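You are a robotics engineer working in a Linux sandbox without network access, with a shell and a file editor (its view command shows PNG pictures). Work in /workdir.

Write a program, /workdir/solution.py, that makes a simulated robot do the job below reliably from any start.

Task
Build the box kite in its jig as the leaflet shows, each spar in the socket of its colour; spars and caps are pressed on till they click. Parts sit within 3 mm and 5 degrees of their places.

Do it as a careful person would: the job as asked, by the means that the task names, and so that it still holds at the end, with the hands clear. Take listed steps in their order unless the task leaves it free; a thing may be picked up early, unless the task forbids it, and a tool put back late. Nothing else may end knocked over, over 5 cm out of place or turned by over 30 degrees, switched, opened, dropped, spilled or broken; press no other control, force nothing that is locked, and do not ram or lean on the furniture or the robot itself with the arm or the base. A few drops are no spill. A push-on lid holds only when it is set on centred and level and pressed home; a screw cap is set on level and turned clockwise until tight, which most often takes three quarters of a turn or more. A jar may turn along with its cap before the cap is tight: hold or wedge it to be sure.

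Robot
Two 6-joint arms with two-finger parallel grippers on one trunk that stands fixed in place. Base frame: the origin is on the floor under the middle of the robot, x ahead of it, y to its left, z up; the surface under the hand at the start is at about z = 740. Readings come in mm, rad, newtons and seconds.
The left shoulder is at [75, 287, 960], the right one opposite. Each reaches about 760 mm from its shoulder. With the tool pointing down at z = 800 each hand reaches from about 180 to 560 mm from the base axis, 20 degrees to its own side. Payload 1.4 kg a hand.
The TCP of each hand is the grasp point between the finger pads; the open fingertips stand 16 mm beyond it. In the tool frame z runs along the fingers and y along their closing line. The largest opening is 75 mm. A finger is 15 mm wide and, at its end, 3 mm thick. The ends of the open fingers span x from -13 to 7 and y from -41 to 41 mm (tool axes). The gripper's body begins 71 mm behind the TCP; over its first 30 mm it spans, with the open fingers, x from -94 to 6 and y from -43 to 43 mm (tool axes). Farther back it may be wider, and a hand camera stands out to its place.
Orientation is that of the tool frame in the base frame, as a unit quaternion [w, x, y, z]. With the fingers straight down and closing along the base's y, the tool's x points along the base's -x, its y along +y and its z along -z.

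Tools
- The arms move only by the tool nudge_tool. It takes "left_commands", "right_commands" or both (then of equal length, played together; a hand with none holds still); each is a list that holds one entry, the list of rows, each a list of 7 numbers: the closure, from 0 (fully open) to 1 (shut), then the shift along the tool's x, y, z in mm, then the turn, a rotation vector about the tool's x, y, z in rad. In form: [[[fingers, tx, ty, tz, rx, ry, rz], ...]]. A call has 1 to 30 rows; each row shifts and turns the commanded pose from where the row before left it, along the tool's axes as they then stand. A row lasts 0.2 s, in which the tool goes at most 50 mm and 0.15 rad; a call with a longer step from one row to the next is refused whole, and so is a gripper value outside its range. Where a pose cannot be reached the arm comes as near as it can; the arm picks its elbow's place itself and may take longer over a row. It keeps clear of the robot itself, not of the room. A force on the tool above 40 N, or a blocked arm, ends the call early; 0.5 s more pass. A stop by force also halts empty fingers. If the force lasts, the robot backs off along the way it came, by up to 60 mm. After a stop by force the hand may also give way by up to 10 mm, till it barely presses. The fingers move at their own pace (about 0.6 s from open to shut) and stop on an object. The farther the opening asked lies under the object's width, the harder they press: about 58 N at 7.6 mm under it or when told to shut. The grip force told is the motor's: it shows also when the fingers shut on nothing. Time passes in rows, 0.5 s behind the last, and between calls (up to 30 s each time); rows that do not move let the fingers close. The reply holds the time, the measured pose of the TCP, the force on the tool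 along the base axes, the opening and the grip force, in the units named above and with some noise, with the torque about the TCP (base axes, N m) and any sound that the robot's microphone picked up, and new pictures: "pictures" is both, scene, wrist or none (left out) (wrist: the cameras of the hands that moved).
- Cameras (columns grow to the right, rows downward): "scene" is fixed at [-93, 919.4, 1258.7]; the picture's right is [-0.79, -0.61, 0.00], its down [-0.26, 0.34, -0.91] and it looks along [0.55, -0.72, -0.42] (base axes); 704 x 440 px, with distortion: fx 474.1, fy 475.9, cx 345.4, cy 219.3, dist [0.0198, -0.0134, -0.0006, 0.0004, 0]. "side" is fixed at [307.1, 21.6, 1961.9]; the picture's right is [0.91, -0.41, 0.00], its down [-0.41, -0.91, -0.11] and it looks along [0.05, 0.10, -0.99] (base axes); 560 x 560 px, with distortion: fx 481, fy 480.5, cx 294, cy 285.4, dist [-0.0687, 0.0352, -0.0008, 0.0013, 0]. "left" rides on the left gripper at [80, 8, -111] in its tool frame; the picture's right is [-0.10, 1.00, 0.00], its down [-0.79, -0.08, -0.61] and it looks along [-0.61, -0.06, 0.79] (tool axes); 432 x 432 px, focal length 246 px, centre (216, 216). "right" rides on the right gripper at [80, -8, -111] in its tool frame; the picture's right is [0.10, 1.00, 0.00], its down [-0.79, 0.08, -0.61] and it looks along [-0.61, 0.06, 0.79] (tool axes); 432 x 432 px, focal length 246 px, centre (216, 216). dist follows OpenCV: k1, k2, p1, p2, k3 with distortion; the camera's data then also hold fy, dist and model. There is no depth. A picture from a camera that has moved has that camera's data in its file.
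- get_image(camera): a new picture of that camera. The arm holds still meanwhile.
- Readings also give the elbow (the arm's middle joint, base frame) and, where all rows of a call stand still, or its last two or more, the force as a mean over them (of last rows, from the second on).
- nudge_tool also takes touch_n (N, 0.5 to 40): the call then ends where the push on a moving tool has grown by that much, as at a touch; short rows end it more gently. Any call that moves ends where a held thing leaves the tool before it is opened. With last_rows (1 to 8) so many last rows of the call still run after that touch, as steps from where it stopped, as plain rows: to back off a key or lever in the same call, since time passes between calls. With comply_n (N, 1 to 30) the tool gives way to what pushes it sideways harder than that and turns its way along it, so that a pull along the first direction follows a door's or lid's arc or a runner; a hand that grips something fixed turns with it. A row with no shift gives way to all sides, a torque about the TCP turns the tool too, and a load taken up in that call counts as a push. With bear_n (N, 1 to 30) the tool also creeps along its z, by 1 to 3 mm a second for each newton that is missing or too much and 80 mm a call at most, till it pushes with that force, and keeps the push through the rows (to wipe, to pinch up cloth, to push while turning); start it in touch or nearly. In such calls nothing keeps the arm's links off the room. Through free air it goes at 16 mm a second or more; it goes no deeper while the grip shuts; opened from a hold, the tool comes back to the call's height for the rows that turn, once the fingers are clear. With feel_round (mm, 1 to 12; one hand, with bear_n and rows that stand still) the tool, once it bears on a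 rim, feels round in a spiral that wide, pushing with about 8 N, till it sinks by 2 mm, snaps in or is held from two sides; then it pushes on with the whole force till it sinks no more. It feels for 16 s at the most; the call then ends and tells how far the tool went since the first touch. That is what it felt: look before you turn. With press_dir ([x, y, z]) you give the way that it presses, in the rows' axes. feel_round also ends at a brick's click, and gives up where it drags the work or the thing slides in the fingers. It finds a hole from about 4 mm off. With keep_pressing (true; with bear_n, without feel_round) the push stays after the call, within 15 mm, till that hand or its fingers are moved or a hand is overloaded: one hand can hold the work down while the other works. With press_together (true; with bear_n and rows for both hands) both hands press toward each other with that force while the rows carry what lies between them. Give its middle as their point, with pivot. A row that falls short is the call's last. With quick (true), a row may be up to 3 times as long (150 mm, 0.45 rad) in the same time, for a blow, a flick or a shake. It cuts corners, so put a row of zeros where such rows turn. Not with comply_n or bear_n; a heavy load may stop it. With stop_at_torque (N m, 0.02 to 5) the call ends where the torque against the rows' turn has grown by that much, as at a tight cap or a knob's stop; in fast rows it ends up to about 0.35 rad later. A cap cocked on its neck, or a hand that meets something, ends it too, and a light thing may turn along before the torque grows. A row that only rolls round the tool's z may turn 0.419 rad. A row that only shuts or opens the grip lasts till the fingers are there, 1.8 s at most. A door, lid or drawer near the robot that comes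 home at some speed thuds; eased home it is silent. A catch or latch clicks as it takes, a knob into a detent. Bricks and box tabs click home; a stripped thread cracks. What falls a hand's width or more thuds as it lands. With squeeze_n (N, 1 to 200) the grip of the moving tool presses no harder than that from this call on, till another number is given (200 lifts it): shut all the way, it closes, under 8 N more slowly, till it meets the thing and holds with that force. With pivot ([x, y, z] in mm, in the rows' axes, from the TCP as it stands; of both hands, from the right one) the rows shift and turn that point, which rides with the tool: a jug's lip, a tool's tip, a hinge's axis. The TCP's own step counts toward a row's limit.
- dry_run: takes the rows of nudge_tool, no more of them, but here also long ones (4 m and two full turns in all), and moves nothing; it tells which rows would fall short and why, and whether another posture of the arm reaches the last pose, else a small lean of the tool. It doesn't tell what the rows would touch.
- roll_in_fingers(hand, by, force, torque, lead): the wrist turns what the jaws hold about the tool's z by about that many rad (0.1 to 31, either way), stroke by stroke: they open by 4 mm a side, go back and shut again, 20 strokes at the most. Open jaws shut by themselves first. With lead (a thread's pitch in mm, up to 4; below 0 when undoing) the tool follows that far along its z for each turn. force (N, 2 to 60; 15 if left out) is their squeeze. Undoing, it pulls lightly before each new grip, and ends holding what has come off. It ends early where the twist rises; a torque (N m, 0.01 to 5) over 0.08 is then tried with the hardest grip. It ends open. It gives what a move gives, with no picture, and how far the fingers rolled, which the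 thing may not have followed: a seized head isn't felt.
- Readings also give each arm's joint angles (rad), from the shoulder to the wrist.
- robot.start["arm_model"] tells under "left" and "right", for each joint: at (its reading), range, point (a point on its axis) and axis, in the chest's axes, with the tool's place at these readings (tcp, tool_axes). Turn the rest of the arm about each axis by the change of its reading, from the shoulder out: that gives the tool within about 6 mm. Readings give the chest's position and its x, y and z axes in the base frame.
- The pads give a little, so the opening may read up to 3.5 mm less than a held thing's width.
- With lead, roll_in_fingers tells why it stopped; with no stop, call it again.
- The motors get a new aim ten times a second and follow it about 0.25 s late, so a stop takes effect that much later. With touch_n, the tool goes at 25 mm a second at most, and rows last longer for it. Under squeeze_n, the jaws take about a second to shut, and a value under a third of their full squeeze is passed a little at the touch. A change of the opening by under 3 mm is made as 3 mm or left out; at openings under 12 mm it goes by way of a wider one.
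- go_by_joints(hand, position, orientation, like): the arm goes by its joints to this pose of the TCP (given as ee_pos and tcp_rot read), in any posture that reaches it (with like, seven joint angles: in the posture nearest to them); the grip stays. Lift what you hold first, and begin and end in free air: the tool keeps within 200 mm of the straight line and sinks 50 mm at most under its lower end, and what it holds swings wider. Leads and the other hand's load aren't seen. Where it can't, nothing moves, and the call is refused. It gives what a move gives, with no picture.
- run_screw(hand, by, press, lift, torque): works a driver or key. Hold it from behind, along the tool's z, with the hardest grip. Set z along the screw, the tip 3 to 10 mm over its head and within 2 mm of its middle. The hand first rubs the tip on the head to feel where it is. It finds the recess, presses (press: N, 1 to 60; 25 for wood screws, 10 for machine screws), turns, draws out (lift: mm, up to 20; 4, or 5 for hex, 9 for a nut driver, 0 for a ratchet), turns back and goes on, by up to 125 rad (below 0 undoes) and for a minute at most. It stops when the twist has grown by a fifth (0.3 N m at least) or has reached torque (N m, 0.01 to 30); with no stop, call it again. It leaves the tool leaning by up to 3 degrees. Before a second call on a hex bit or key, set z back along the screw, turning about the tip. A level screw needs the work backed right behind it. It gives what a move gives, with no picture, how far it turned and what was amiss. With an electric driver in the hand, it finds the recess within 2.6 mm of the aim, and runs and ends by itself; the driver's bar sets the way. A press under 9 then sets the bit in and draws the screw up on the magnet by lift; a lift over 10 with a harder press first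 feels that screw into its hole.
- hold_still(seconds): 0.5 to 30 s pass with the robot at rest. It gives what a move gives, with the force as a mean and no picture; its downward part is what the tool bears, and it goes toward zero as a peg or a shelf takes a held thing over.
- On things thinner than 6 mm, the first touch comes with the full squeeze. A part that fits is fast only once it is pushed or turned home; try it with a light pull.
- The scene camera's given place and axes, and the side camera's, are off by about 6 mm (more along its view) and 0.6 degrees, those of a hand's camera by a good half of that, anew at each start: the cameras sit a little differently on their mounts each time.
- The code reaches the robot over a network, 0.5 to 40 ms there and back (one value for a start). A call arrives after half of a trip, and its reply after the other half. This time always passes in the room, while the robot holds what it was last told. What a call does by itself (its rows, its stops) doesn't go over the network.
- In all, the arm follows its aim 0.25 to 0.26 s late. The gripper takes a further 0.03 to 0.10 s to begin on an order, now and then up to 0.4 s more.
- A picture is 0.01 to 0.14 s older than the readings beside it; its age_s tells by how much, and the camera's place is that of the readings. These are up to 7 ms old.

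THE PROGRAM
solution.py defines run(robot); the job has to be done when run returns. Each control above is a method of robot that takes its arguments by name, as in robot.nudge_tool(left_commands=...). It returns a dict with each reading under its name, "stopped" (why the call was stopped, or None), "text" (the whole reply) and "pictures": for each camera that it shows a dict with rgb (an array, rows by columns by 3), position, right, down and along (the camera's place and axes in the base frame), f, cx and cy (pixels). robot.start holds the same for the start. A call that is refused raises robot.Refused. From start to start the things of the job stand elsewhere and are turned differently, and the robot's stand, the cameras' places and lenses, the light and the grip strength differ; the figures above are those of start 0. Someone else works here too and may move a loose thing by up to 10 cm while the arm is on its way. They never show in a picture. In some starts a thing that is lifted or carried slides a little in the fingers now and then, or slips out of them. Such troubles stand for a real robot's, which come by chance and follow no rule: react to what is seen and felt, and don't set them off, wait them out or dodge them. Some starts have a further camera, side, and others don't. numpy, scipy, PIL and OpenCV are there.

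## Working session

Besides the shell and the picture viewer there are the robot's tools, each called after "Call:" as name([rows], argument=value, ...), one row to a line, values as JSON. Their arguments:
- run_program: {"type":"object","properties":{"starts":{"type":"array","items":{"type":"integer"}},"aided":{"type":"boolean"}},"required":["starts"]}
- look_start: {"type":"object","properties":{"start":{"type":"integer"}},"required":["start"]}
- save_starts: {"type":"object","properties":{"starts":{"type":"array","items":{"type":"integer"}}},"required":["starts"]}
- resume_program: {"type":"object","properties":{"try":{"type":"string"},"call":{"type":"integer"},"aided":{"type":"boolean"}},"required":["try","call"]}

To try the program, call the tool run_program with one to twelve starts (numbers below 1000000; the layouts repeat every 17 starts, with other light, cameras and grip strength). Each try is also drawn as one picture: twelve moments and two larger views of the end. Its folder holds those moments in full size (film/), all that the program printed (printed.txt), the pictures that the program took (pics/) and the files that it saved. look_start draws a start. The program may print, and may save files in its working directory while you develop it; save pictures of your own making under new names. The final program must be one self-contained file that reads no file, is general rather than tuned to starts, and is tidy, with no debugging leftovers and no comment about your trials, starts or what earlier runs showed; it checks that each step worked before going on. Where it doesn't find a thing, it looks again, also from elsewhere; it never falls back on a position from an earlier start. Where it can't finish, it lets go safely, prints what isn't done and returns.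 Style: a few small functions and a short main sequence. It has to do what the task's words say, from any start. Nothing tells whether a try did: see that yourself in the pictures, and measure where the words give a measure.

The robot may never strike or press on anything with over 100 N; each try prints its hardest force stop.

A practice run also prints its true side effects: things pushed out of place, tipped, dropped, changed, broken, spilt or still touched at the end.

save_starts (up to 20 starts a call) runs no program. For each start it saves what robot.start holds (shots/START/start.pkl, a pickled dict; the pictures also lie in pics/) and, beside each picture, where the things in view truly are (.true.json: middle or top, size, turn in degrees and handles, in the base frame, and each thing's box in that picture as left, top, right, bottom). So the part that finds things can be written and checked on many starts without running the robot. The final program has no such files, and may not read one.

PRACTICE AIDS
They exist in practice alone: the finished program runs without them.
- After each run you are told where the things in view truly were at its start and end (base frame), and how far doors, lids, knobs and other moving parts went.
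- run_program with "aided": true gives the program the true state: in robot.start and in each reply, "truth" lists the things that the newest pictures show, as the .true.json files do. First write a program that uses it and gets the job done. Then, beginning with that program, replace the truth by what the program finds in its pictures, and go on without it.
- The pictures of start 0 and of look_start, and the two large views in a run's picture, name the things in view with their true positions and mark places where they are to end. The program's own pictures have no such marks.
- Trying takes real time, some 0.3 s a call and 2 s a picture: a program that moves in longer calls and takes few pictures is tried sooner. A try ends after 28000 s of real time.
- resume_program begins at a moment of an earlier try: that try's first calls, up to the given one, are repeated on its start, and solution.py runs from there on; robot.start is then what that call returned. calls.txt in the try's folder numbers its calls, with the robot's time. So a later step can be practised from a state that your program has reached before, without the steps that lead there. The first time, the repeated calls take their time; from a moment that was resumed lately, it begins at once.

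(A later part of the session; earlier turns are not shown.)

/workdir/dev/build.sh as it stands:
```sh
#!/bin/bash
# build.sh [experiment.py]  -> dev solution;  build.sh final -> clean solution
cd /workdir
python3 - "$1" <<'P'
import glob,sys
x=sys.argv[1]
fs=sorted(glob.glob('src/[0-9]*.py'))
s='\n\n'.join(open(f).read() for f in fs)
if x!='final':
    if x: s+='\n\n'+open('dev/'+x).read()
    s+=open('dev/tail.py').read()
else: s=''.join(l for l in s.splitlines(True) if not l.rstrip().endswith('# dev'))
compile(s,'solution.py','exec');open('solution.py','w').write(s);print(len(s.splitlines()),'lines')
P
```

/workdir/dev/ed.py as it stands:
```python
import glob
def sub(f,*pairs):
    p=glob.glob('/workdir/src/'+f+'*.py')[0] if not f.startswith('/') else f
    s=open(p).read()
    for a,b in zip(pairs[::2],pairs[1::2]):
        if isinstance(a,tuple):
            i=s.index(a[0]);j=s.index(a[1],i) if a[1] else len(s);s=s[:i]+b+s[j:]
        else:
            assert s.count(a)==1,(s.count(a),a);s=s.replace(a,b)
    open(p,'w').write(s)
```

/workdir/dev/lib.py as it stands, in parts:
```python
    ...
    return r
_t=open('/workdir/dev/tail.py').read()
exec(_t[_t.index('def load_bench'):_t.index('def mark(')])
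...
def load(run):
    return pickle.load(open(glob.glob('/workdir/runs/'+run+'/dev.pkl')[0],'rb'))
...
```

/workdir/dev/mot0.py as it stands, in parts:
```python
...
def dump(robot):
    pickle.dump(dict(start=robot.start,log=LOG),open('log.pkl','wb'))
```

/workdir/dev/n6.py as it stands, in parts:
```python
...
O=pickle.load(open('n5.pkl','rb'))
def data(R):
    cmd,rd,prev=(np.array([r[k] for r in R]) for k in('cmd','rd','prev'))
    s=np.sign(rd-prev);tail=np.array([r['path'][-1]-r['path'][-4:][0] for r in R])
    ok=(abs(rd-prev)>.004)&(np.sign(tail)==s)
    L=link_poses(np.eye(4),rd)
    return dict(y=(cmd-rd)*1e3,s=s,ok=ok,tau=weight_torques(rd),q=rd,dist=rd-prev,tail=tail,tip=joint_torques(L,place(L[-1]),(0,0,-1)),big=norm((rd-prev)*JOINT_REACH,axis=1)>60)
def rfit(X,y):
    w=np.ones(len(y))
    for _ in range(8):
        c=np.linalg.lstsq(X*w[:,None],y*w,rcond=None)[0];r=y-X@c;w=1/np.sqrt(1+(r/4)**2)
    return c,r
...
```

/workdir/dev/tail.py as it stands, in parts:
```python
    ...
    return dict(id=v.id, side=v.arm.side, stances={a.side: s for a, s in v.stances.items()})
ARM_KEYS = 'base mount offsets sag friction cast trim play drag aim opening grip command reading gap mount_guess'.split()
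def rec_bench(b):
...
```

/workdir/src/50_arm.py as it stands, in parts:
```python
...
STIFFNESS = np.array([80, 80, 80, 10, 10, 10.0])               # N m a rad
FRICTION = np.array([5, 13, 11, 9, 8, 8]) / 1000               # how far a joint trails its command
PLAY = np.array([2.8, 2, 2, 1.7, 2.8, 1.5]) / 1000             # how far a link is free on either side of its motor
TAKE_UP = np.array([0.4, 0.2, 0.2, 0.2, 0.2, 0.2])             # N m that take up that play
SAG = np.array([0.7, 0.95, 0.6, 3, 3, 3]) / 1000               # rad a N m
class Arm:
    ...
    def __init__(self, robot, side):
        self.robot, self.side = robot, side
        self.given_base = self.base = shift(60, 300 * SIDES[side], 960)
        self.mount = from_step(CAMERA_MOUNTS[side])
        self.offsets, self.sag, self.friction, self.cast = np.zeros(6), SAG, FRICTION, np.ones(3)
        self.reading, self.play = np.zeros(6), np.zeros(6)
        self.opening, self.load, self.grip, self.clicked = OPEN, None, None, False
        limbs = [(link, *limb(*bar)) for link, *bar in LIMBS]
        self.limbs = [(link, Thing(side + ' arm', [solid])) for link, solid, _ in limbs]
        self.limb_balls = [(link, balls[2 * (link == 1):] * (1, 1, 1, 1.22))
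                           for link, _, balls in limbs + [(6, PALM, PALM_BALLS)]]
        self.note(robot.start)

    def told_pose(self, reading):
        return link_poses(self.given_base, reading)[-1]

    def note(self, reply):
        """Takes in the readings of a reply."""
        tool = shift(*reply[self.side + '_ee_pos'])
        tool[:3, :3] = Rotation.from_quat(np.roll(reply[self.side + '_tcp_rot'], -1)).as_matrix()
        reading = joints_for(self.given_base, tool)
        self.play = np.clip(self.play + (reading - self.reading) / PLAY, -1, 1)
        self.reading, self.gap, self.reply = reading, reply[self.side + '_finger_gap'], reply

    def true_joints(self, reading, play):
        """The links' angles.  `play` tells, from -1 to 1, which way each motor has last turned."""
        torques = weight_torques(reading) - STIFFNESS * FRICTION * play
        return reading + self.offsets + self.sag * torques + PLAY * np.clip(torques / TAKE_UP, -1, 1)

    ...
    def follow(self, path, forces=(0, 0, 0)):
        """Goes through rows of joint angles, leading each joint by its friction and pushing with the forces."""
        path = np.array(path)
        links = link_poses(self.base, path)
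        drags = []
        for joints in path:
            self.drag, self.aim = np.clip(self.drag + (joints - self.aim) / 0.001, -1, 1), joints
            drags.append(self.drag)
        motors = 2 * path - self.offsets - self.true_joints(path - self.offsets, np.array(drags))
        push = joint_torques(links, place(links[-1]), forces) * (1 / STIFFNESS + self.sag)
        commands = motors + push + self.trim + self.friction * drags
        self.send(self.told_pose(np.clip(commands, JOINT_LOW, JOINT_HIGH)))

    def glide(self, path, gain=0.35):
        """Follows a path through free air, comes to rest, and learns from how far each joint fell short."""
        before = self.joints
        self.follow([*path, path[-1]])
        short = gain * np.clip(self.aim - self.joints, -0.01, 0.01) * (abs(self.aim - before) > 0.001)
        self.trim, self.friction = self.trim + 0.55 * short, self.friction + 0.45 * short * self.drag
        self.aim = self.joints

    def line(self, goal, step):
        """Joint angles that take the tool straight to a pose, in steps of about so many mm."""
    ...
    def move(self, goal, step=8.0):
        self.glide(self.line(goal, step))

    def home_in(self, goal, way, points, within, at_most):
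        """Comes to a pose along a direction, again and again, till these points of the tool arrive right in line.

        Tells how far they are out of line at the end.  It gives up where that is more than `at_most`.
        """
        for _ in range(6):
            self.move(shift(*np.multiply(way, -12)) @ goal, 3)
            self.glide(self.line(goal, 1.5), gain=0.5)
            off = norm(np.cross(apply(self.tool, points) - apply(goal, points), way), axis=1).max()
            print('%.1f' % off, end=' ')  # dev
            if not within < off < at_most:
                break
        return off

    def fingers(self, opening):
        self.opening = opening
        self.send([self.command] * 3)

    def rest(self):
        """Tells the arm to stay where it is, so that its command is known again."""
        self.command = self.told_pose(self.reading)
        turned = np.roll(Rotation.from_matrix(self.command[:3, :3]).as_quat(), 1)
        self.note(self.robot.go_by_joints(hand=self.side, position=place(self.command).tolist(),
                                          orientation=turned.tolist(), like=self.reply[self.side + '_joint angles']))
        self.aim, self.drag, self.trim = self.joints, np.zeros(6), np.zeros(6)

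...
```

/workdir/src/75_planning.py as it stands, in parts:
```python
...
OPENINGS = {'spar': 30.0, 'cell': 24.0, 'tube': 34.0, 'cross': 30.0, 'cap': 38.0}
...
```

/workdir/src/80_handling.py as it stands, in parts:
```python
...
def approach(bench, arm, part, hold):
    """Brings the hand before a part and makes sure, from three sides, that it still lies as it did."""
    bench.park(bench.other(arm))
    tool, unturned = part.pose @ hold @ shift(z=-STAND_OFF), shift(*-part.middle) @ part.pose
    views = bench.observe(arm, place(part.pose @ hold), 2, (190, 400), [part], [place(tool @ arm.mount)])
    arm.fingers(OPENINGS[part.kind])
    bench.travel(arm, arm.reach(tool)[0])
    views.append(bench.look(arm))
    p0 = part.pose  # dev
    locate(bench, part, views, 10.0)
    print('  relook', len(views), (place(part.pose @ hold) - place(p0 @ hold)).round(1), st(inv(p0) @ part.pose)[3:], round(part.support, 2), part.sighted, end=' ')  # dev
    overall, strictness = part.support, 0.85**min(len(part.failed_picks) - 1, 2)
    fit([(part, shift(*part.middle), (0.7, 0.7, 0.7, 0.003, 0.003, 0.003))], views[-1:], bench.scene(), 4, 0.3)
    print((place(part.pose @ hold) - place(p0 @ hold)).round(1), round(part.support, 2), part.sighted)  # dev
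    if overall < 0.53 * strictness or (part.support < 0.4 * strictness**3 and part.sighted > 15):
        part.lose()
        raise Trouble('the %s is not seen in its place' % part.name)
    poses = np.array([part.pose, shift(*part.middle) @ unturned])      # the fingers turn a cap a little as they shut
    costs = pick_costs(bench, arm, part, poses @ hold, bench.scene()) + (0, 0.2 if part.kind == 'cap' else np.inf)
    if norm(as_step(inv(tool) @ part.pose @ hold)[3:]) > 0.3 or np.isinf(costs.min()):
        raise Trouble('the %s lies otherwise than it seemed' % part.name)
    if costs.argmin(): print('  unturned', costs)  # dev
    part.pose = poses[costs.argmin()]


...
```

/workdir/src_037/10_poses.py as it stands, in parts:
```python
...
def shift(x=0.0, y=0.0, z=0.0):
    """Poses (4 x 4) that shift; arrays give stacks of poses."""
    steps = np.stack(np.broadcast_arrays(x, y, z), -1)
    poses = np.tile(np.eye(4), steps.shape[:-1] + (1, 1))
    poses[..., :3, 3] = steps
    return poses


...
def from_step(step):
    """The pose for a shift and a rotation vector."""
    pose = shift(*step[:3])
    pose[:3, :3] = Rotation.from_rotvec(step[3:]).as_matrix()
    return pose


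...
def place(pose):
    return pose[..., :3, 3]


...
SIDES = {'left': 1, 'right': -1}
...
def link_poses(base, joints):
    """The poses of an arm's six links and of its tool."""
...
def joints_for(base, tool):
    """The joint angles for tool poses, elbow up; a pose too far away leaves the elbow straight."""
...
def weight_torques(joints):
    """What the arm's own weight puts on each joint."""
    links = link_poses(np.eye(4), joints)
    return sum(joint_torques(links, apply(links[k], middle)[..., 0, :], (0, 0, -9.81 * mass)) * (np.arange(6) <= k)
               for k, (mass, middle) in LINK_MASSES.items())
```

View /workdir/pics/c1.png

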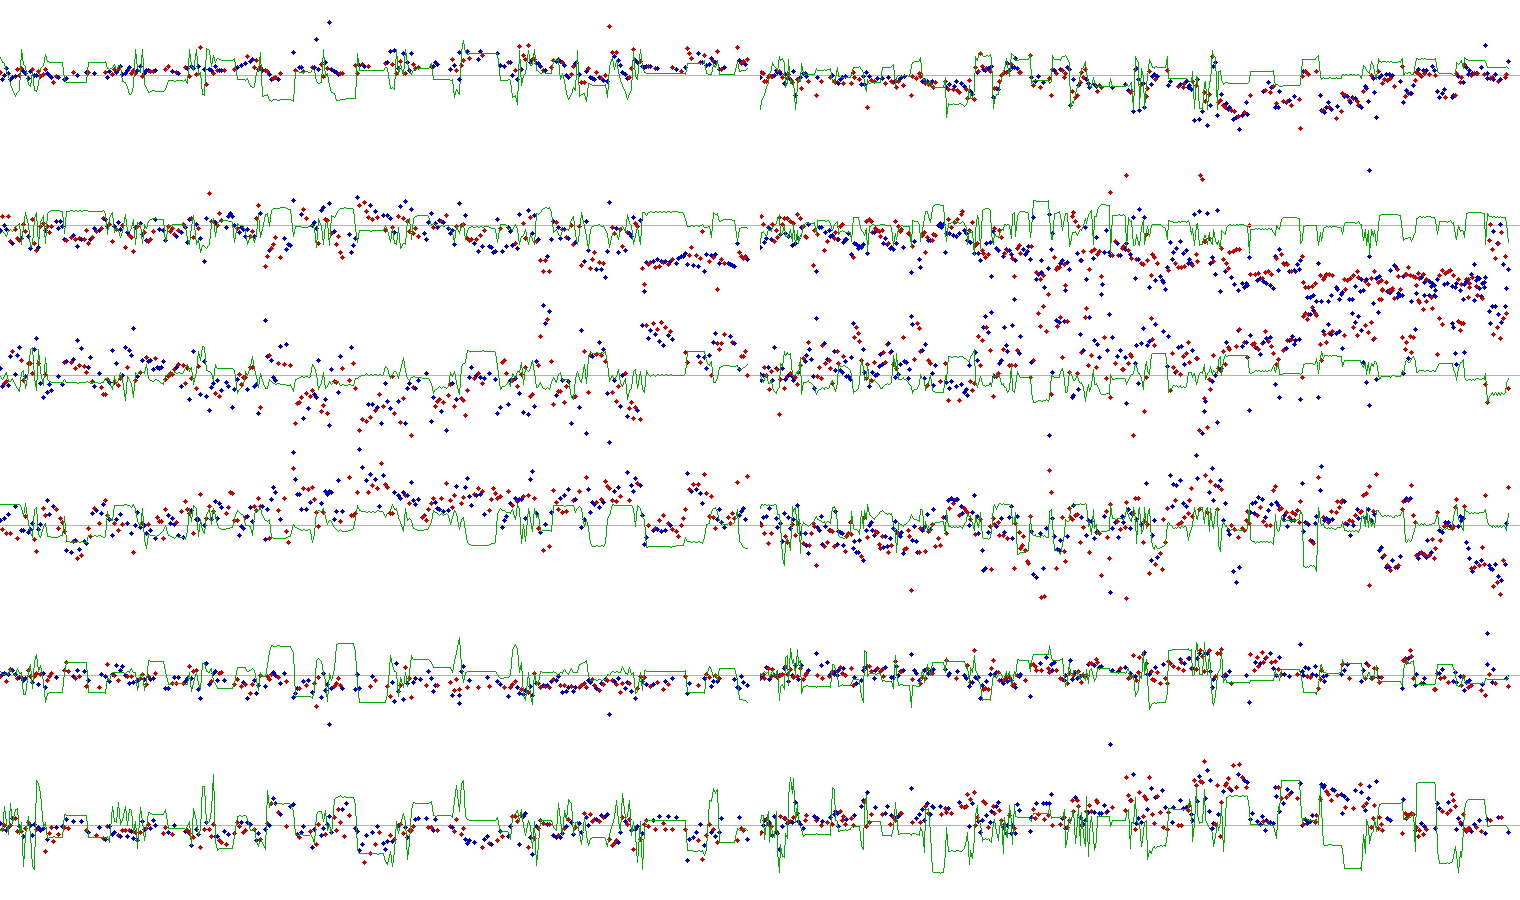

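```bash
cd /workdir/dev; cat > n8.py <<'P'
from n6 import *
for W in (12,30):
  allr=[];allr0=[]
  for key in list(O)[::3]+[('038_start58','left'),('038_start72','right')]:
    R=O[key];d=data(R);base=shift(60,300*SIDES[key[1]],960);cmd=np.array([r['cmd'] for r in R]);T=link_poses(base,cmd)[-1]
    C=shift(400,0,900)
    Jm=np.stack([(joints_for(base,C@from_step(e*[1,1,1,.001,.001,.001])@inv(C)@T)-cmd)*1e3 for e in np.eye(6)],-1)
    fr=np.array([4.5,1.5,1.0,4.5,6,6.5])+np.array([0,1.42,1.27,3,9,0])*abs(d['tau'])
    y=d['y']-fr*d['s'];E=[]
    for a in range(0,len(R)-W,W):
        ok=d['ok'][a:a+W];c,r=rfit(Jm[a:a+W][ok],y[a:a+W][ok]);E.append(c)
        allr.append(np.where(ok,y[a:a+W]-Jm[a:a+W]@c,np.nan));z=np.where(ok,y[a:a+W],np.nan);allr0.append(z-np.nanmedian(z,0))
    if W==30 and key in [('038_start58','left'),('038_start72','right')]: print(key);print(np.array(E).round(1).T)
  print(W,'rigid',np.nanpercentile(abs(np.vstack(allr)),[68,95],0).round(1).tolist(),'joint',np.nanpercentile(abs(np.vstack(allr0)),[68,95],0).round(1).tolist())
P
python3 n8.py 2>&1 | grep -v Warn
```

```text
12 rigid [[1.9, 3.3, 4.9, 5.4, 3.1, 3.4], [4.5, 7.8, 12.7, 12.3, 6.8, 7.7]] joint [[2.7, 4.7, 7.3, 6.7, 3.6, 4.2], [9.3, 12.8, 20.0, 16.4, 8.8, 11.2]]
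('038_start58', 'left')
[[-1.1 -0.5 -0.8 -1.8 -1.1 -0.5 -2.  -2.6 -3.  -3.6 -3.1]
 [ 0.8  1.6  1.7  1.6  1.6  1.6  2.1  2.9  1.6  1.6  2.1]
 [-0.3  0.4 -0.2  0.9  1.9  3.   2.5  3.4  4.7  5.3  6.1]
 [ 1.5  3.   0.5 -1.2 -2.1 -3.2 -2.4 -1.6 -5.4 -4.1 -3.9]
 [-1.7 -2.5  1.9  3.5  5.9  5.5  7.3  4.2  4.5  4.3  0.6]
 [-3.2 -1.5 -1.3 -2.7 -2.4  0.  -0.9  1.   0.8  1.9  2.7]]
('038_start72', 'right')
[[-0.3  1.2  0.4 -0.7 -1.9 -2.4 -2.8 -3.  -3.6 -4.6 -4.2 -5.  -4.2 -4.6 -4.1]
 [-0.6 -0.9 -1.9 -3.2 -2.4 -2.6 -3.9 -4.8 -3.7 -6.2 -7.3 -7.9 -8.2 -7.9 -7.6]
 [ 0.1  1.4  0.5  0.9  1.1  2.3  2.4  3.3  5.4  3.5  6.2  6.   6.5  5.1  5.8]
 [-0.2  2.7  0.5 -1.5 -1.7 -1.1 -1.1  0.5  4.6 -0.7  1.   0.7  2.2  2.4  1.8]
 [-0.6 -6.5 -5.4 -4.2 -3.6 -4.7 -2.5 -2.4 -2.9  1.4 -1.7 -2.8 -6.3 -6.7 -7.2]
 [ 0.2  0.8  2.9  2.6  2.9  1.6  3.2  3.6  5.7  2.2  1.1  1.5 -0.8 -0.2  0.2]]
30 rigid [[2.2, 3.7, 5.8, 5.7, 3.4, 3.6], [5.2, 8.4, 13.5, 13.1, 7.2, 8.1]] joint [[3.2, 5.5, 8.7, 7.4, 4.1, 4.7], [10.3, 13.7, 22.2, 18.5, 9.4, 11.8]]
```

```bash
cd /workdir/dev; cat > n9.py <<'P'
from n6 import *
A=[]
for key in O:
    R=O[key];d=data(R);base=shift(60,300*SIDES[key[1]],960);cmd=np.array([r['cmd'] for r in R]);T=link_poses(base,cmd)[-1]
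    C=shift(400,0,900);n=len(R)
    Jm=np.stack([(joints_for(base,C@from_step(e*[1,1,1,.001,.001,.001])@inv(C)@T)-cmd)*1e3 for e in np.eye(6)],-1)
    kn=np.linspace(0,n,n//25+2);B=np.array([np.interp(np.arange(n),kn,e) for e in np.eye(len(kn))[1:]]).T
    XE=(Jm[:,:,:,None]*B[:,None,None,:]).reshape(n,6,-1)
    big=d['big'][:,None]*np.ones(6)
    f=np.stack([d['s'],d['s']*abs(d['tau']),d['tau'],d['s']*big],-1)
    XF=(np.eye(6)[None,:,:,None]*f[:,:,None,:]).reshape(n,6,-1)
    X=np.concatenate([XF,XE],-1);ok=d['ok'];c,r=rfit(X[ok],d['y'][ok])
    res=np.where(ok,d['y']-X@c,np.nan);A.append((c[:24].reshape(6,4),res,d['big'],d,d['y']-XE@c[24:]))
pickle.dump(A,open('n9.pkl','wb'))
Cs=np.array([a[0] for a in A]);print(np.median(Cs,0));print(Cs.std(0))
res=np.vstack([a[1] for a in A]);big=np.concatenate([a[2] for a in A]);s=np.vstack([a[3]['s'] for a in A]);q=np.vstack([a[3]['q'] for a in A])
for m in (big,~big): print(np.nanpercentile(abs(res[m]),[68,95],0).round(1).tolist())
for lag in (1,2):
    m=~big[lag:]&~big[1:len(big)-lag+1]
    print(lag,[round(float(np.nanmean(np.clip(res[lag:,j],-12,12)[m]*np.clip(res[:-lag,j],-12,12)[m])/np.nanmean(np.clip(res[lag:,j],-12,12)[m]**2)),2) for j in range(6)])
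P
python3 n9.py 2>&1 | grep -v Warn
```

```text
[[  4.29  -0.     0.     0.25]
 [  3.66   1.26  -0.27  -0.43]
 [  1.31   1.37  -0.24  -0.48]
 [  5.57   2.88  -0.71  -0.99]
 [  4.68  11.17  -5.71   1.43]
 [  5.18   4.06 -16.43   1.64]]
[[ 0.43  0.    0.    0.34]
 [ 1.12  0.11  0.08  0.56]
 [ 2.89  0.64  0.19  1.03]
 [ 1.47  1.15  0.98  1.03]
 [ 0.99  2.23  2.08  0.64]
 [ 0.81 30.58 25.61  0.62]]
[[1.9, 3.3, 5.0, 5.1, 2.9, 3.2], [4.3, 7.8, 12.8, 11.7, 6.1, 7.4]]
[[1.9, 3.2, 5.3, 5.9, 2.9, 3.2], [4.4, 7.3, 13.1, 13.6, 6.3, 7.6]]
1 [0.03, 0.12, 0.06, 0.16, 0.11, -0.0]
2 [0.18, 0.14, -0.01, 0.04, 0.0, 0.1]
```

```bash
cd /workdir/dev; cat > n10.py <<'P'
from n6 import *
A=pickle.load(open('n9.pkl','rb'))
def sim(anchor,f0,fl,g,share=.55,tl=0):
    P=[];B=[]
    for (key,R),(c,res,big,d,yE) in zip(O.items(),A):
        base=shift(60,300*SIDES[key[1]],960);cmd=np.array([r['cmd'] for r in R]);T=link_poses(base,cmd)[-1]
        Ek=link_poses(base,cmd+(d['y']-yE)/1e3)[-1]@inv(T)
        y=d['y']
        if anchor:
            k0=np.arange(len(R))//anchor*anchor
            y=y-(joints_for(base,Ek[k0]@T)-cmd)*1e3
        trim=np.zeros(6);fr=np.array(f0,float);E=[]
        for k in range(len(R)):
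            if anchor and k%anchor==0: trim=np.zeros(6)
            s=d['s'][k];e=(y[k]-trim-np.array(tl)*d['tau'][k]-(fr+np.array(fl)*abs(d['tau'][k]))*s)*d['ok'][k];E.append(e)
            sh=g*np.clip(e,-10,10);trim=trim+share*sh;fr=fr+(1-share)*sh*s
        p=norm(place(link_poses(base,cmd+np.array(E)/1e3)[-1])-place(T),axis=1);m=d['ok'][:,1:4].all(1)
        P+=list(p[m]);B+=list(big[m])
    P=np.array(P);B=np.array(B)
    return np.percentile(P[B],[50,90,99]).round(1),np.percentile(P[~B],[50,90,99]).round(1)
print('now',sim(0,FRICTION*1e3,0,.4))
print('anchor',sim(25,FRICTION*1e3,0,.4))
for g in (.4,.25,.1,0): print('anchor+load',g,sim(25,[4.3,3.5,1.3,5.2,5.3,6],[0,1.26,1.37,2.9,11,0],g))
print('load',sim(0,[4.3,3.5,1.3,5.2,5.3,6],[0,1.26,1.37,2.9,11,0],.4))
P
python3 n10.py 2>&1 | grep -v Warn
```

```text
now (array([2.5, 5.4, 9.9]), array([2. , 4.8, 9.7]))
anchor (array([2. , 4.2, 7.7]), array([1.8, 4. , 7.6]))
anchor+load 0.4 (array([1.8, 3.6, 6.3]), array([1.6, 3.4, 5.9]))
anchor+load 0.25 (array([1.7, 3.3, 6.1]), array([1.6, 3.4, 5.9]))
anchor+load 0.1 (array([1.7, 3.3, 5.9]), array([1.9, 3.7, 6.3]))
anchor+load 0 (array([2. , 3.8, 6.6]), array([2.4, 4.4, 7.4]))
load (array([2.2, 4.9, 8.8]), array([1.9, 4.3, 8.8]))
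```

```bash
cd /workdir/dev; python3 - <<'P'
from ed import sub
sub('50', """FRICTION = np.array([5, 13, 11, 9, 8, 8]) / 1000               # how far a joint trails its command
""", """FRICTION = np.array([0.4, 1.04, 0.88, 0.09, 0.08, 0.08])       # N m
TRAIL = np.array([4.3, 3.5, 1.3, 5.2, 5.3, 6]) / 1000          # how far a joint without load trails its command
TRAIL_BY_LOAD = np.array([0, 1.26, 1.37, 2.9, 11, 0]) / 1000   # and how much farther for each N m
""",
"self.offsets, self.sag, self.friction, self.cast = np.zeros(6), SAG, FRICTION, np.ones(3)", "self.offsets, self.sag, self.trail, self.cast = np.zeros(6), SAG, TRAIL, np.ones(3)",
"STIFFNESS * FRICTION * play", "FRICTION * play",
"commands = motors + push + self.trim + self.friction * drags", "commands = motors + push + self.trim + (self.trail + TRAIL_BY_LOAD * abs(weight_torques(path))) * drags",
"def glide(self, path, gain=0.35):", "def glide(self, path):",
"short = gain * np.clip", "short = 0.3 * np.clip",
"self.trim, self.friction = self.trim + 0.55 * short, self.friction + 0.45 * short * self.drag", "self.trim, self.trail = self.trim + 0.65 * short, self.trail + 0.35 * short * self.drag",
"self.glide(self.line(goal, 1.5), gain=0.5)", "self.move(goal, 1.5)",
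('        """Tells the arm to stay where it is', "        self.aim, self.drag, self.trim = self.joints"),
'''        """Tells the arm to stay where it is.  Its command, which drifts as rows add up, is then known again."""
        self.command = self.told_pose(self.reading)
        turned = np.roll(Rotation.from_matrix(self.command[:3, :3]).as_quat(), 1).tolist()
        with contextlib.suppress(self.robot.Refused):
            self.note(self.robot.go_by_joints(hand=self.side, position=place(self.command).tolist(),
                                              orientation=turned, like=self.reply[self.side + '_joint angles']))
''')
sub('80', "    arm.fingers(OPENINGS[part.kind])\n    bench.travel", "    arm.fingers(OPENINGS[part.kind])\n    arm.rest()\n    bench.travel")
sub('/workdir/dev/tail.py', "sag friction cast", "sag trail cast")
P
cd ..; grep -n -i "friction" src/*.py; dev/build.sh ""; rm -rf src_039; cp -r src src_039; df -h /workdir | tail -1; du -sh runs
```

```text
src/50_arm.py:8:FRICTION = np.array([0.4, 1.04, 0.88, 0.09, 0.08, 0.08])       # N m
src/50_arm.py:45:        torques = weight_torques(reading) - FRICTION * play
src/50_arm.py:75:        """Goes through rows of joint angles, leading each joint by its friction and pushing with the forces."""
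1819 lines
/dev/vda        252G  4.0G   78G   5% /
2.3G	runs
```

Call:
run_program(starts=[71,68,69,70,73,59,62,63,75,89], aided=true)

```text
start 71: the program ran to its end; ended at 2414 s after 927 calls; force stops 0; side effects: none; picture: runs/039_start71/film.png
truly, at the start (base frame, mm): spacer tube middle [477.0, -102.0, 778.0], turned -103.0 degrees; spacer tube middle [467.0, -144.0, 778.0], turned -103.0 degrees; spacer tube middle [457.0, -187.0, 778.0], turned -103.0 degrees; spacer tube middle [447.0, -230.0, 778.0], turned -103.0 degrees; red sail cell middle [328.0, 279.0, 777.0], turned -94.0 degrees; yellow sail cell middle [511.0, 267.0, 777.0], turned 178.0 degrees; head cross middle [407.0, 457.0, 748.0], turned -174.0 degrees; red long spar middle [608.0, -109.0, 876.0], turned -64.0 degrees; end cap middle [304.0, 131.0, 748.0], turned 52.0 degrees; yellow long spar middle [647.0, -187.0, 876.0], turned -64.0 degrees; end cap middle [301.0, -290.0, 749.0], turned -61.0 degrees; green long spar middle [588.0, -69.0, 876.0], turned -64.0 degrees; end cap middle [218.0, -191.0, 749.0], turned 129.0 degrees; blue long spar middle [627.0, -148.0, 876.0], turned -64.0 degrees; end cap middle [328.0, -250.0, 749.0], turned -81.0 degrees; green rung middle [326.0, -456.0, 782.0], turned -90.0 degrees
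truly, at the end (base frame, mm): spacer tube middle [485.0, 0.0, 875.0], turned -12.0 degrees; spacer tube middle [485.0, 130.0, 875.0], turned -171.0 degrees; spacer tube middle [356.0, 130.0, 875.0], turned -179.0 degrees; spacer tube middle [355.0, 1.0, 875.0], turned 40.0 degrees; red sail cell middle [420.0, 65.0, 807.0], turned 0.0 degrees; yellow sail cell middle [421.0, 65.0, 942.0], turned 180.0 degrees; head cross middle [421.0, 65.0, 988.0], turned 90.0 degrees; red long spar middle [356.0, 131.0, 881.0], turned -25.0 degrees; end cap middle [486.0, 130.0, 1008.0], turned 102.0 degrees; yellow long spar middle [355.0, 1.0, 881.0], turned 1.0 degrees; end cap middle [356.0, 131.0, 1008.0], turned -121.0 degrees; green long spar middle [485.0, 0.0, 881.0], turned -28.0 degrees; end cap middle [355.0, 1.0, 1008.0], turned -100.0 degrees; blue long spar middle [486.0, 130.0, 881.0], turned -30.0 degrees; end cap middle [485.0, 0.0, 1008.0], turned -111.0 degrees; red rung middle [326.0, -498.0, 782.0], turned -90.0 degrees
 unseated []

start 68: the program ran to its end; ended at 2359 s after 898 calls; force stops 0; side effects: none; picture: runs/039_start68/film.png
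truly, at the start (base frame, mm): spacer tube middle [444.0, -102.0, 778.0], turned -95.0 degrees; spacer tube middle [441.0, -145.0, 778.0], turned -95.0 degrees; spacer tube middle [437.0, -189.0, 778.0], turned -95.0 degrees; spacer tube middle [434.0, -233.0, 778.0], turned -95.0 degrees; red sail cell middle [329.0, 305.0, 777.0], turned -99.0 degrees; yellow sail cell middle [519.0, 346.0, 777.0], turned -92.0 degrees; head cross middle [321.0, 513.0, 748.0], turned 114.0 degrees; red long spar middle [572.0, -100.0, 876.0], turned -66.0 degrees; end cap middle [261.0, 37.0, 748.0], turned 165.0 degrees; yellow long spar middle [608.0, -181.0, 876.0], turned -66.0 degrees; end cap middle [298.0, 88.0, 748.0], turned 56.0 degrees; green long spar middle [554.0, -60.0, 876.0], turned -66.0 degrees; end cap middle [366.0, -19.0, 749.0], turned 63.0 degrees; blue long spar middle [590.0, -140.0, 876.0], turned -66.0 degrees; end cap middle [258.0, 141.0, 749.0], turned 45.0 degrees; red rung middle [326.0, -448.0, 782.0], turned -90.0 degrees
truly, at the end (base frame, mm): spacer tube middle [486.0, 51.0, 875.0], turned 1.0 degrees; spacer tube middle [356.0, 181.0, 875.0], turned -14.0 degrees; spacer tube middle [356.0, 51.0, 875.0], turned 53.0 degrees; spacer tube middle [486.0, 180.0, 875.0], turned -150.0 degrees; red sail cell middle [421.0, 116.0, 807.0], turned -180.0 degrees; yellow sail cell middle [421.0, 116.0, 942.0], turned -90.0 degrees; head cross middle [421.0, 116.0, 988.0], turned 0.0 degrees; red long spar middle [356.0, 180.0, 881.0], turned -37.0 degrees; end cap middle [486.0, 51.0, 1008.0], turned -103.0 degrees; yellow long spar middle [356.0, 50.0, 881.0], turned -85.0 degrees; end cap middle [486.0, 181.0, 1008.0], turned 130.0 degrees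; green long spar middle [486.0, 51.0, 881.0], turned -67.0 degrees; end cap middle [356.0, 180.0, 1008.0], turned 119.0 degrees; blue long spar middle [486.0, 181.0, 881.0], turned -62.0 degrees; end cap middle [356.0, 50.0, 1008.0], turned -173.0 degrees; red rung middle [326.0, -448.0, 782.0], turned -90.0 degrees
 unseated []

start 69: the program ran to its end; ended at 2310 s after 886 calls; force stops 0; side effects: none; picture: runs/039_start69/film.png
truly, at the start (base frame, mm): spacer tube middle [475.0, -41.0, 778.0], turned -89.0 degrees; spacer tube middle [476.0, -85.0, 778.0], turned -89.0 degrees; spacer tube middle [477.0, -129.0, 778.0], turned -89.0 degrees; spacer tube middle [478.0, -173.0, 778.0], turned -89.0 degrees; red sail cell middle [410.0, 446.0, 777.0], turned 174.0 degrees; yellow sail cell middle [630.0, 297.0, 777.0], turned 69.0 degrees; head cross middle [631.0, 514.0, 748.0], turned 41.0 degrees; red long spar middle [683.0, -81.0, 876.0], turned -89.0 degrees; end cap middle [539.0, -261.0, 749.0], turned -68.0 degrees; yellow long spar middle [685.0, -169.0, 876.0], turned -89.0 degrees; end cap middle [348.0, 142.0, 749.0], turned 126.0 degrees; green long spar middle [682.0, -37.0, 876.0], turned -89.0 degrees; end cap middle [342.0, -174.0, 748.0], turned 121.0 degrees; blue long spar middle [684.0, -125.0, 876.0], turned -89.0 degrees; end cap middle [397.0, 217.0, 749.0], turned 11.0 degrees; parts board middle [449.0, -107.0, 752.0], turned -89.0 degrees
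truly, at the end (base frame, mm): spacer tube middle [456.0, 49.0, 875.0], turned -80.0 degrees; spacer tube middle [584.0, 181.0, 875.0], turned -140.0 degrees; spacer tube middle [585.0, 51.0, 875.0], turned -14.0 degrees; spacer tube middle [455.0, 179.0, 875.0], turned -134.0 degrees; red sail cell middle [520.0, 116.0, 807.0], turned 90.0 degrees; yellow sail cell middle [521.0, 115.0, 942.0], turned 90.0 degrees; head cross middle [520.0, 115.0, 988.0], turned 0.0 degrees; red long spar middle [455.0, 180.0, 881.0], turned -19.0 degrees; end cap middle [455.0, 180.0, 1008.0], turned 177.0 degrees; yellow long spar middle [456.0, 50.0, 881.0], turned -42.0 degrees; end cap middle [585.0, 181.0, 1008.0], turned 129.0 degrees; green long spar middle [586.0, 51.0, 881.0], turned -43.0 degrees; end cap middle [586.0, 51.0, 1008.0], turned -157.0 degrees; blue long spar middle [585.0, 181.0, 881.0], turned -51.0 degrees; end cap middle [456.0, 50.0, 1008.0], turned -171.0 degrees; red rung middle [426.0, -448.0, 782.0], turned -90.0 degrees
trying again: the cap lies otherwise than it seemed
 unseated []

start 70: the program ran to its end; ended at 2405 s after 933 calls; force stops 0; side effects: none; picture: runs/039_start70/film.png
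truly, at the start (base frame, mm): spacer tube middle [368.0, -104.0, 778.0], turned -90.0 degrees; spacer tube middle [368.0, -148.0, 778.0], turned -90.0 degrees; spacer tube middle [368.0, -192.0, 778.0], turned -90.0 degrees; spacer tube middle [368.0, -236.0, 778.0], turned -90.0 degrees; red sail cell middle [395.0, 265.0, 777.0], turned 9.0 degrees; yellow sail cell middle [585.0, 274.0, 777.0], turned -93.0 degrees; head cross middle [465.0, 463.0, 748.0], turned 69.0 degrees; red long spar middle [598.0, -83.0, 876.0], turned -113.0 degrees; end cap middle [243.0, -112.0, 749.0], turned 57.0 degrees; yellow long spar middle [564.0, -164.0, 876.0], turned -113.0 degrees; end cap middle [273.0, 206.0, 748.0], turned 146.0 degrees; green long spar middle [615.0, -42.0, 876.0], turned -113.0 degrees; end cap middle [226.0, 25.0, 749.0], turned 97.0 degrees; blue long spar middle [581.0, -123.0, 876.0], turned -113.0 degrees; end cap middle [469.0, -116.0, 748.0], turned 127.0 degrees; green rung middle [326.0, -456.0, 782.0], turned -90.0 degrees
truly, at the end (base frame, mm): spacer tube middle [486.0, 130.0, 875.0], turned -132.0 degrees; spacer tube middle [486.0, 0.0, 875.0], turned 20.0 degrees; spacer tube middle [356.0, 130.0, 875.0], turned -120.0 degrees; spacer tube middle [356.0, 0.0, 875.0], turned -14.0 degrees; red sail cell middle [421.0, 66.0, 807.0], turned 90.0 degrees; yellow sail cell middle [421.0, 65.0, 942.0], turned -90.0 degrees; head cross middle [421.0, 65.0, 988.0], turned 0.0 degrees; red long spar middle [356.0, 130.0, 881.0], turned -130.0 degrees; end cap middle [356.0, 130.0, 1008.0], turned -143.0 degrees; yellow long spar middle [356.0, 0.0, 881.0], turned -142.0 degrees; end cap middle [356.0, 0.0, 1008.0], turned -174.0 degrees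; green long spar middle [486.0, 0.0, 881.0], turned -131.0 degrees; end cap middle [486.0, 130.0, 1008.0], turned 136.0 degrees; blue long spar middle [486.0, 130.0, 881.0], turned -83.0 degrees; end cap middle [486.0, 0.0, 1008.0], turned -118.0 degrees; red rung middle [326.0, -498.0, 782.0], turned -90.0 degrees
trying again: the yellow cell is not seen in its place
 unseated []

start 73: the program ran to its end; ended at 2311 s after 880 calls; force stops 0; side effects: none; picture: runs/039_start73/film.png
truly, at the start (base frame, mm): spacer tube middle [433.0, -131.0, 778.0], turned -84.0 degrees; spacer tube middle [438.0, -175.0, 778.0], turned -84.0 degrees; spacer tube middle [443.0, -219.0, 778.0], turned -84.0 degrees; spacer tube middle [447.0, -263.0, 778.0], turned -84.0 degrees; red sail cell middle [353.0, 270.0, 777.0], turned 91.0 degrees; yellow sail cell middle [537.0, 264.0, 777.0], turned -174.0 degrees; head cross middle [499.0, 457.0, 748.0], turned -179.0 degrees; red long spar middle [642.0, -79.0, 876.0], turned -104.0 degrees; end cap middle [283.0, -129.0, 748.0], turned 121.0 degrees; yellow long spar middle [620.0, -164.0, 876.0], turned -104.0 degrees; end cap middle [339.0, 58.0, 749.0], turned 64.0 degrees; green long spar middle [652.0, -36.0, 876.0], turned -104.0 degrees; end cap middle [534.0, -249.0, 749.0], turned -92.0 degrees; blue long spar middle [631.0, -121.0, 876.0], turned -104.0 degrees; end cap middle [288.0, 18.0, 748.0], turned -137.0 degrees; parts board middle [412.0, -200.0, 752.0], turned -84.0 degrees
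truly, at the end (base frame, mm): spacer tube middle [536.0, 1.0, 875.0], turned 37.0 degrees; spacer tube middle [535.0, 130.0, 875.0], turned -128.0 degrees; spacer tube middle [406.0, 129.0, 875.0], turned -158.0 degrees; spacer tube middle [406.0, 0.0, 875.0], turned -77.0 degrees; red sail cell middle [471.0, 64.0, 807.0], turned -180.0 degrees; yellow sail cell middle [471.0, 65.0, 942.0], turned -180.0 degrees; head cross middle [470.0, 64.0, 988.0], turned 90.0 degrees; red long spar middle [405.0, 129.0, 881.0], turned -106.0 degrees; end cap middle [536.0, 0.0, 1008.0], turned -165.0 degrees; yellow long spar middle [406.0, -1.0, 881.0], turned -119.0 degrees; end cap middle [406.0, -1.0, 1008.0], turned 156.0 degrees; green long spar middle [536.0, 0.0, 881.0], turned -123.0 degrees; end cap middle [405.0, 129.0, 1008.0], turned -169.0 degrees; blue long spar middle [535.0, 130.0, 881.0], turned -80.0 degrees; end cap middle [535.0, 130.0, 1008.0], turned 126.0 degrees; red rung middle [376.0, -498.0, 782.0], turned -90.0 degrees
trying again: the cap lies otherwise than it seemed
 unseated []

start 59: the program ran to its end; ended at 2448 s after 926 calls; force stops 0; side effects: none; picture: runs/039_start59/film.png
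truly, at the start (base frame, mm): spacer tube middle [427.0, -122.0, 778.0], turned -90.0 degrees; spacer tube middle [427.0, -166.0, 778.0], turned -90.0 degrees; spacer tube middle [427.0, -210.0, 778.0], turned -90.0 degrees; spacer tube middle [426.0, -254.0, 778.0], turned -90.0 degrees; red sail cell middle [373.0, 267.0, 777.0], turned -177.0 degrees; yellow sail cell middle [564.0, 273.0, 777.0], turned 175.0 degrees; head cross middle [440.0, 465.0, 748.0], turned 166.0 degrees; red long spar middle [527.0, -182.0, 876.0], turned -92.0 degrees; end cap middle [344.0, -10.0, 749.0], turned -131.0 degrees; yellow long spar middle [523.0, -270.0, 876.0], turned -92.0 degrees; end cap middle [624.0, 76.0, 748.0], turned 176.0 degrees; green long spar middle [529.0, -138.0, 876.0], turned -92.0 degrees; end cap middle [300.0, -260.0, 748.0], turned -127.0 degrees; blue long spar middle [525.0, -226.0, 876.0], turned -92.0 degrees; end cap middle [304.0, -80.0, 749.0], turned -145.0 degrees; red rung middle [376.0, -498.0, 782.0], turned -90.0 degrees
truly, at the end (base frame, mm): spacer tube middle [535.0, 129.0, 875.0], turned -172.0 degrees; spacer tube middle [536.0, 0.0, 875.0], turned -4.0 degrees; spacer tube middle [406.0, 129.0, 875.0], turned -168.0 degrees; spacer tube middle [406.0, 0.0, 875.0], turned -72.0 degrees; red sail cell middle [471.0, 65.0, 807.0], turned -90.0 degrees; yellow sail cell middle [470.0, 65.0, 942.0], turned 90.0 degrees; head cross middle [470.0, 64.0, 988.0], turned 90.0 degrees; red long spar middle [406.0, 129.0, 881.0], turned -42.0 degrees; end cap middle [406.0, -1.0, 1008.0], turned 179.0 degrees; yellow long spar middle [406.0, -1.0, 881.0], turned -78.0 degrees; end cap middle [536.0, 129.0, 1008.0], turned 111.0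 degrees; green long spar middle [536.0, -1.0, 881.0], turned -68.0 degrees; end cap middle [536.0, -1.0, 1008.0], turned -144.0 degrees; blue long spar middle [536.0, 129.0, 881.0], turned -60.0 degrees; end cap middle [406.0, 129.0, 1008.0], turned 160.0 degrees; red rung middle [376.0, -498.0, 782.0], turned -90.0 degrees
trying again: the yellow cell is not seen in its place
 unseated []

start 62: the program ran to its end; ended at 2259 s after 854 calls; force stops 0; side effects: none; picture: runs/039_start62/film.png
truly, at the start (base frame, mm): spacer tube middle [480.0, -136.0, 778.0], turned -75.0 degrees; spacer tube middle [492.0, -178.0, 778.0], turned -75.0 degrees; spacer tube middle [503.0, -221.0, 778.0], turned -75.0 degrees; spacer tube middle [514.0, -263.0, 778.0], turned -75.0 degrees; red sail cell middle [398.0, 277.0, 777.0], turned -88.0 degrees; yellow sail cell middle [592.0, 271.0, 777.0], turned -179.0 degrees; head cross middle [421.0, 466.0, 748.0], turned 54.0 degrees; red long spar middle [652.0, -142.0, 876.0], turned -95.0 degrees; end cap middle [460.0, -219.0, 756.0], turned 104.0 degrees; yellow long spar middle [644.0, -229.0, 876.0], turned -95.0 degrees; end cap middle [482.0, -351.0, 748.0], turned -175.0 degrees; green long spar middle [656.0, -98.0, 876.0], turned -95.0 degrees; end cap middle [323.0, 31.0, 748.0], turned 166.0 degrees; blue long spar middle [648.0, -185.0, 876.0], turned -95.0 degrees; end cap middle [312.0, -92.0, 748.0], turned 160.0 degrees; green rung middle [376.0, -456.0, 782.0], turned -90.0 degrees
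truly, at the end (base frame, mm): spacer tube middle [536.0, 129.0, 875.0], turned -137.0 degrees; spacer tube middle [536.0, 0.0, 875.0], turned 2.0 degrees; spacer tube middle [405.0, 129.0, 875.0], turned -125.0 degrees; spacer tube middle [405.0, 0.0, 875.0], turned 55.0 degrees; red sail cell middle [471.0, 64.0, 807.0], turned 0.0 degrees; yellow sail cell middle [471.0, 65.0, 942.0], turned 180.0 degrees; head cross middle [470.0, 65.0, 988.0], turned 0.0 degrees; red long spar middle [406.0, 130.0, 881.0], turned -105.0 degrees; end cap middle [406.0, 0.0, 1008.0], turned -129.0 degrees; yellow long spar middle [406.0, 0.0, 881.0], turned -126.0 degrees; end cap middle [536.0, 0.0, 1008.0], turned -145.0 degrees; green long spar middle [536.0, 0.0, 881.0], turned -124.0 degrees; end cap middle [536.0, 130.0, 1008.0], turned 118.0 degrees; blue long spar middle [536.0, 130.0, 881.0], turned -63.0 degrees; end cap middle [406.0, 130.0, 1008.0], turned -170.0 degrees; red rung middle [376.0, -498.0, 782.0], turned -90.0 degrees
 unseated []

start 63: the program ran to its end; ended at 2377 s after 898 calls; force stops 0; side effects: none; picture: runs/039_start63/film.png
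truly, at the start (base frame, mm): spacer tube middle [453.0, -50.0, 778.0], turned -98.0 degrees; spacer tube middle [446.0, -94.0, 778.0], turned -98.0 degrees; spacer tube middle [440.0, -138.0, 778.0], turned -98.0 degrees; spacer tube middle [433.0, -181.0, 778.0], turned -98.0 degrees; red sail cell middle [363.0, 315.0, 777.0], turned -7.0 degrees; yellow sail cell middle [565.0, 315.0, 777.0], turned -89.0 degrees; head cross middle [526.0, 505.0, 748.0], turned -104.0 degrees; red long spar middle [568.0, -75.0, 876.0], turned -82.0 degrees; end cap middle [275.0, 160.0, 749.0], turned -65.0 degrees; yellow long spar middle [580.0, -162.0, 876.0], turned -82.0 degrees; end cap middle [326.0, 200.0, 748.0], turned 171.0 degrees; green long spar middle [561.0, -31.0, 876.0], turned -82.0 degrees; end cap middle [316.0, 27.0, 748.0], turned -102.0 degrees; blue long spar middle [574.0, -118.0, 876.0], turned -82.0 degrees; end cap middle [311.0, -109.0, 749.0], turned 128.0 degrees; red rung middle [376.0, -448.0, 782.0], turned -90.0 degrees
truly, at the end (base frame, mm): spacer tube middle [535.0, 51.0, 875.0], turned -9.0 degrees; spacer tube middle [406.0, 50.0, 875.0], turned 24.0 degrees; spacer tube middle [405.0, 180.0, 875.0], turned 167.0 degrees; spacer tube middle [535.0, 180.0, 875.0], turned -164.0 degrees; red sail cell middle [470.0, 116.0, 807.0], turned 0.0 degrees; yellow sail cell middle [471.0, 115.0, 942.0], turned -90.0 degrees; head cross middle [470.0, 115.0, 988.0], turned -180.0 degrees; red long spar middle [405.0, 180.0, 881.0], turned -29.0 degrees; end cap middle [406.0, 50.0, 1008.0], turned -149.0 degrees; yellow long spar middle [406.0, 50.0, 881.0], turned -101.0 degrees; end cap middle [535.0, 181.0, 1008.0], turned 134.0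 degrees; green long spar middle [536.0, 51.0, 881.0], turned -80.0 degrees; end cap middle [536.0, 51.0, 1008.0], turned -130.0 degrees; blue long spar middle [535.0, 181.0, 881.0], turned -52.0 degrees; end cap middle [405.0, 180.0, 1008.0], turned -175.0 degrees; red rung middle [376.0, -448.0, 782.0], turned -90.0 degrees
trying again: the yellow cell is not seen in its place
 unseated []

start 75: the program ran to its end; ended at 2689 s after 1035 calls; force stops 0; side effects: none; picture: runs/039_start75/film.png
truly, at the start (base frame, mm): spacer tube middle [476.0, -40.0, 778.0], turned -91.0 degrees; spacer tube middle [475.0, -84.0, 778.0], turned -91.0 degrees; spacer tube middle [475.0, -128.0, 778.0], turned -91.0 degrees; spacer tube middle [474.0, -172.0, 778.0], turned -91.0 degrees; red sail cell middle [417.0, 293.0, 777.0], turned -74.0 degrees; yellow sail cell middle [640.0, 375.0, 777.0], turned -33.0 degrees; head cross middle [406.0, 495.0, 748.0], turned -94.0 degrees; red long spar middle [578.0, -120.0, 876.0], turned -82.0 degrees; end cap middle [340.0, 41.0, 749.0], turned 108.0 degrees; yellow long spar middle [591.0, -207.0, 876.0], turned -82.0 degrees; end cap middle [732.0, -13.0, 748.0], turned -148.0 degrees; green long spar middle [572.0, -76.0, 876.0], turned -82.0 degrees; end cap middle [391.0, 80.0, 749.0], turned 104.0 degrees; blue long spar middle [585.0, -164.0, 876.0], turned -82.0 degrees; end cap middle [351.0, -247.0, 749.0], turned -73.0 degrees; red rung middle [426.0, -448.0, 782.0], turned -90.0 degrees
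truly, at the end (base frame, mm): spacer tube middle [455.0, 50.0, 875.0], turned -89.0 degrees; spacer tube middle [456.0, 180.0, 875.0], turned 174.0 degrees; spacer tube middle [585.0, 180.0, 875.0], turned -149.0 degrees; spacer tube middle [585.0, 50.0, 875.0], turned 5.0 degrees; red sail cell middle [521.0, 115.0, 807.0], turned 0.0 degrees; yellow sail cell middle [521.0, 115.0, 942.0], turned -90.0 degrees; head cross middle [520.0, 115.0, 988.0], turned -90.0 degrees; red long spar middle [456.0, 180.0, 881.0], turned -53.0 degrees; end cap middle [585.0, 50.0, 1008.0], turned -117.0 degrees; yellow long spar middle [455.0, 50.0, 881.0], turned -90.0 degrees; end cap middle [455.0, 50.0, 1008.0], turned 129.0 degrees; green long spar middle [585.0, 50.0, 881.0], turned -123.0 degrees; end cap middle [586.0, 180.0, 1008.0], turned 124.0 degrees; blue long spar middle [586.0, 180.0, 881.0], turned -63.0 degrees; end cap middle [456.0, 180.0, 1008.0], turned -171.0 degrees; red rung middle [426.0, -448.0, 782.0], turned -90.0 degrees
 unseated []

start 89: the program ran to its end; ended at 2548 s after 964 calls; force stops 0; side effects: none; picture: runs/039_start89/film.png
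truly, at the start (base frame, mm): spacer tube middle [398.0, -130.0, 778.0], turned -93.0 degrees; spacer tube middle [396.0, -174.0, 778.0], turned -93.0 degrees; spacer tube middle [394.0, -218.0, 778.0], turned -93.0 degrees; spacer tube middle [392.0, -262.0, 778.0], turned -93.0 degrees; red sail cell middle [344.0, 283.0, 777.0], turned -85.0 degrees; yellow sail cell middle [557.0, 235.0, 777.0], turned -173.0 degrees; head cross middle [431.0, 486.0, 748.0], turned 101.0 degrees; red long spar middle [549.0, -140.0, 876.0], turned -107.0 degrees; end cap middle [274.0, -180.0, 749.0], turned 147.0 degrees; yellow long spar middle [522.0, -224.0, 876.0], turned -107.0 degrees; end cap middle [658.0, -205.0, 749.0], turned 77.0 degrees; green long spar middle [562.0, -98.0, 876.0], turned -107.0 degrees; end cap middle [337.0, 12.0, 748.0], turned 158.0 degrees; blue long spar middle [535.0, -182.0, 876.0], turned -107.0 degrees; end cap middle [761.0, -49.0, 749.0], turned 115.0 degrees; green rung middle [376.0, -456.0, 782.0], turned -90.0 degrees
truly, at the end (base frame, mm): spacer tube middle [535.0, 131.0, 875.0], turned -126.0 degrees; spacer tube middle [536.0, 1.0, 875.0], turned 27.0 degrees; spacer tube middle [404.0, 129.0, 875.0], turned -127.0 degrees; spacer tube middle [405.0, 0.0, 875.0], turned -37.0 degrees; red sail cell middle [470.0, 65.0, 807.0], turned 1.0 degrees; yellow sail cell middle [471.0, 65.0, 942.0], turned -180.0 degrees; head cross middle [470.0, 65.0, 988.0], turned 1.0 degrees; red long spar middle [405.0, 130.0, 881.0], turned -97.0 degrees; end cap middle [536.0, 1.0, 1008.0], turned -137.0 degrees; yellow long spar middle [406.0, 0.0, 881.0], turned -107.0 degrees; end cap middle [405.0, 130.0, 1008.0], turned 172.0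 degrees; green long spar middle [536.0, 1.0, 881.0], turned -100.0 degrees; end cap middle [535.0, 131.0, 1008.0], turned 119.0 degrees; blue long spar middle [535.0, 131.0, 881.0], turned -71.0 degrees; end cap middle [761.0, -49.0, 749.0], turned 115.0 degrees; red rung middle [376.0, -498.0, 782.0], turned -90.0 degrees
EXC       ~~~~^^^^^^^^^^^^^^^^^
  File "solution.py", line 1690, in build_in
    assert not DEV.get('stuck'), 'no plan'; DEV['stuck'] = True  # dev
           ^^^^^^^^^^^^^^^^^^^^
AssertionError: no plan

trying again: the cap is not seen in its place
trying again: the cap lies otherwise than it seemed
trying again: no cap is within reach
 unseated ['cap']
```

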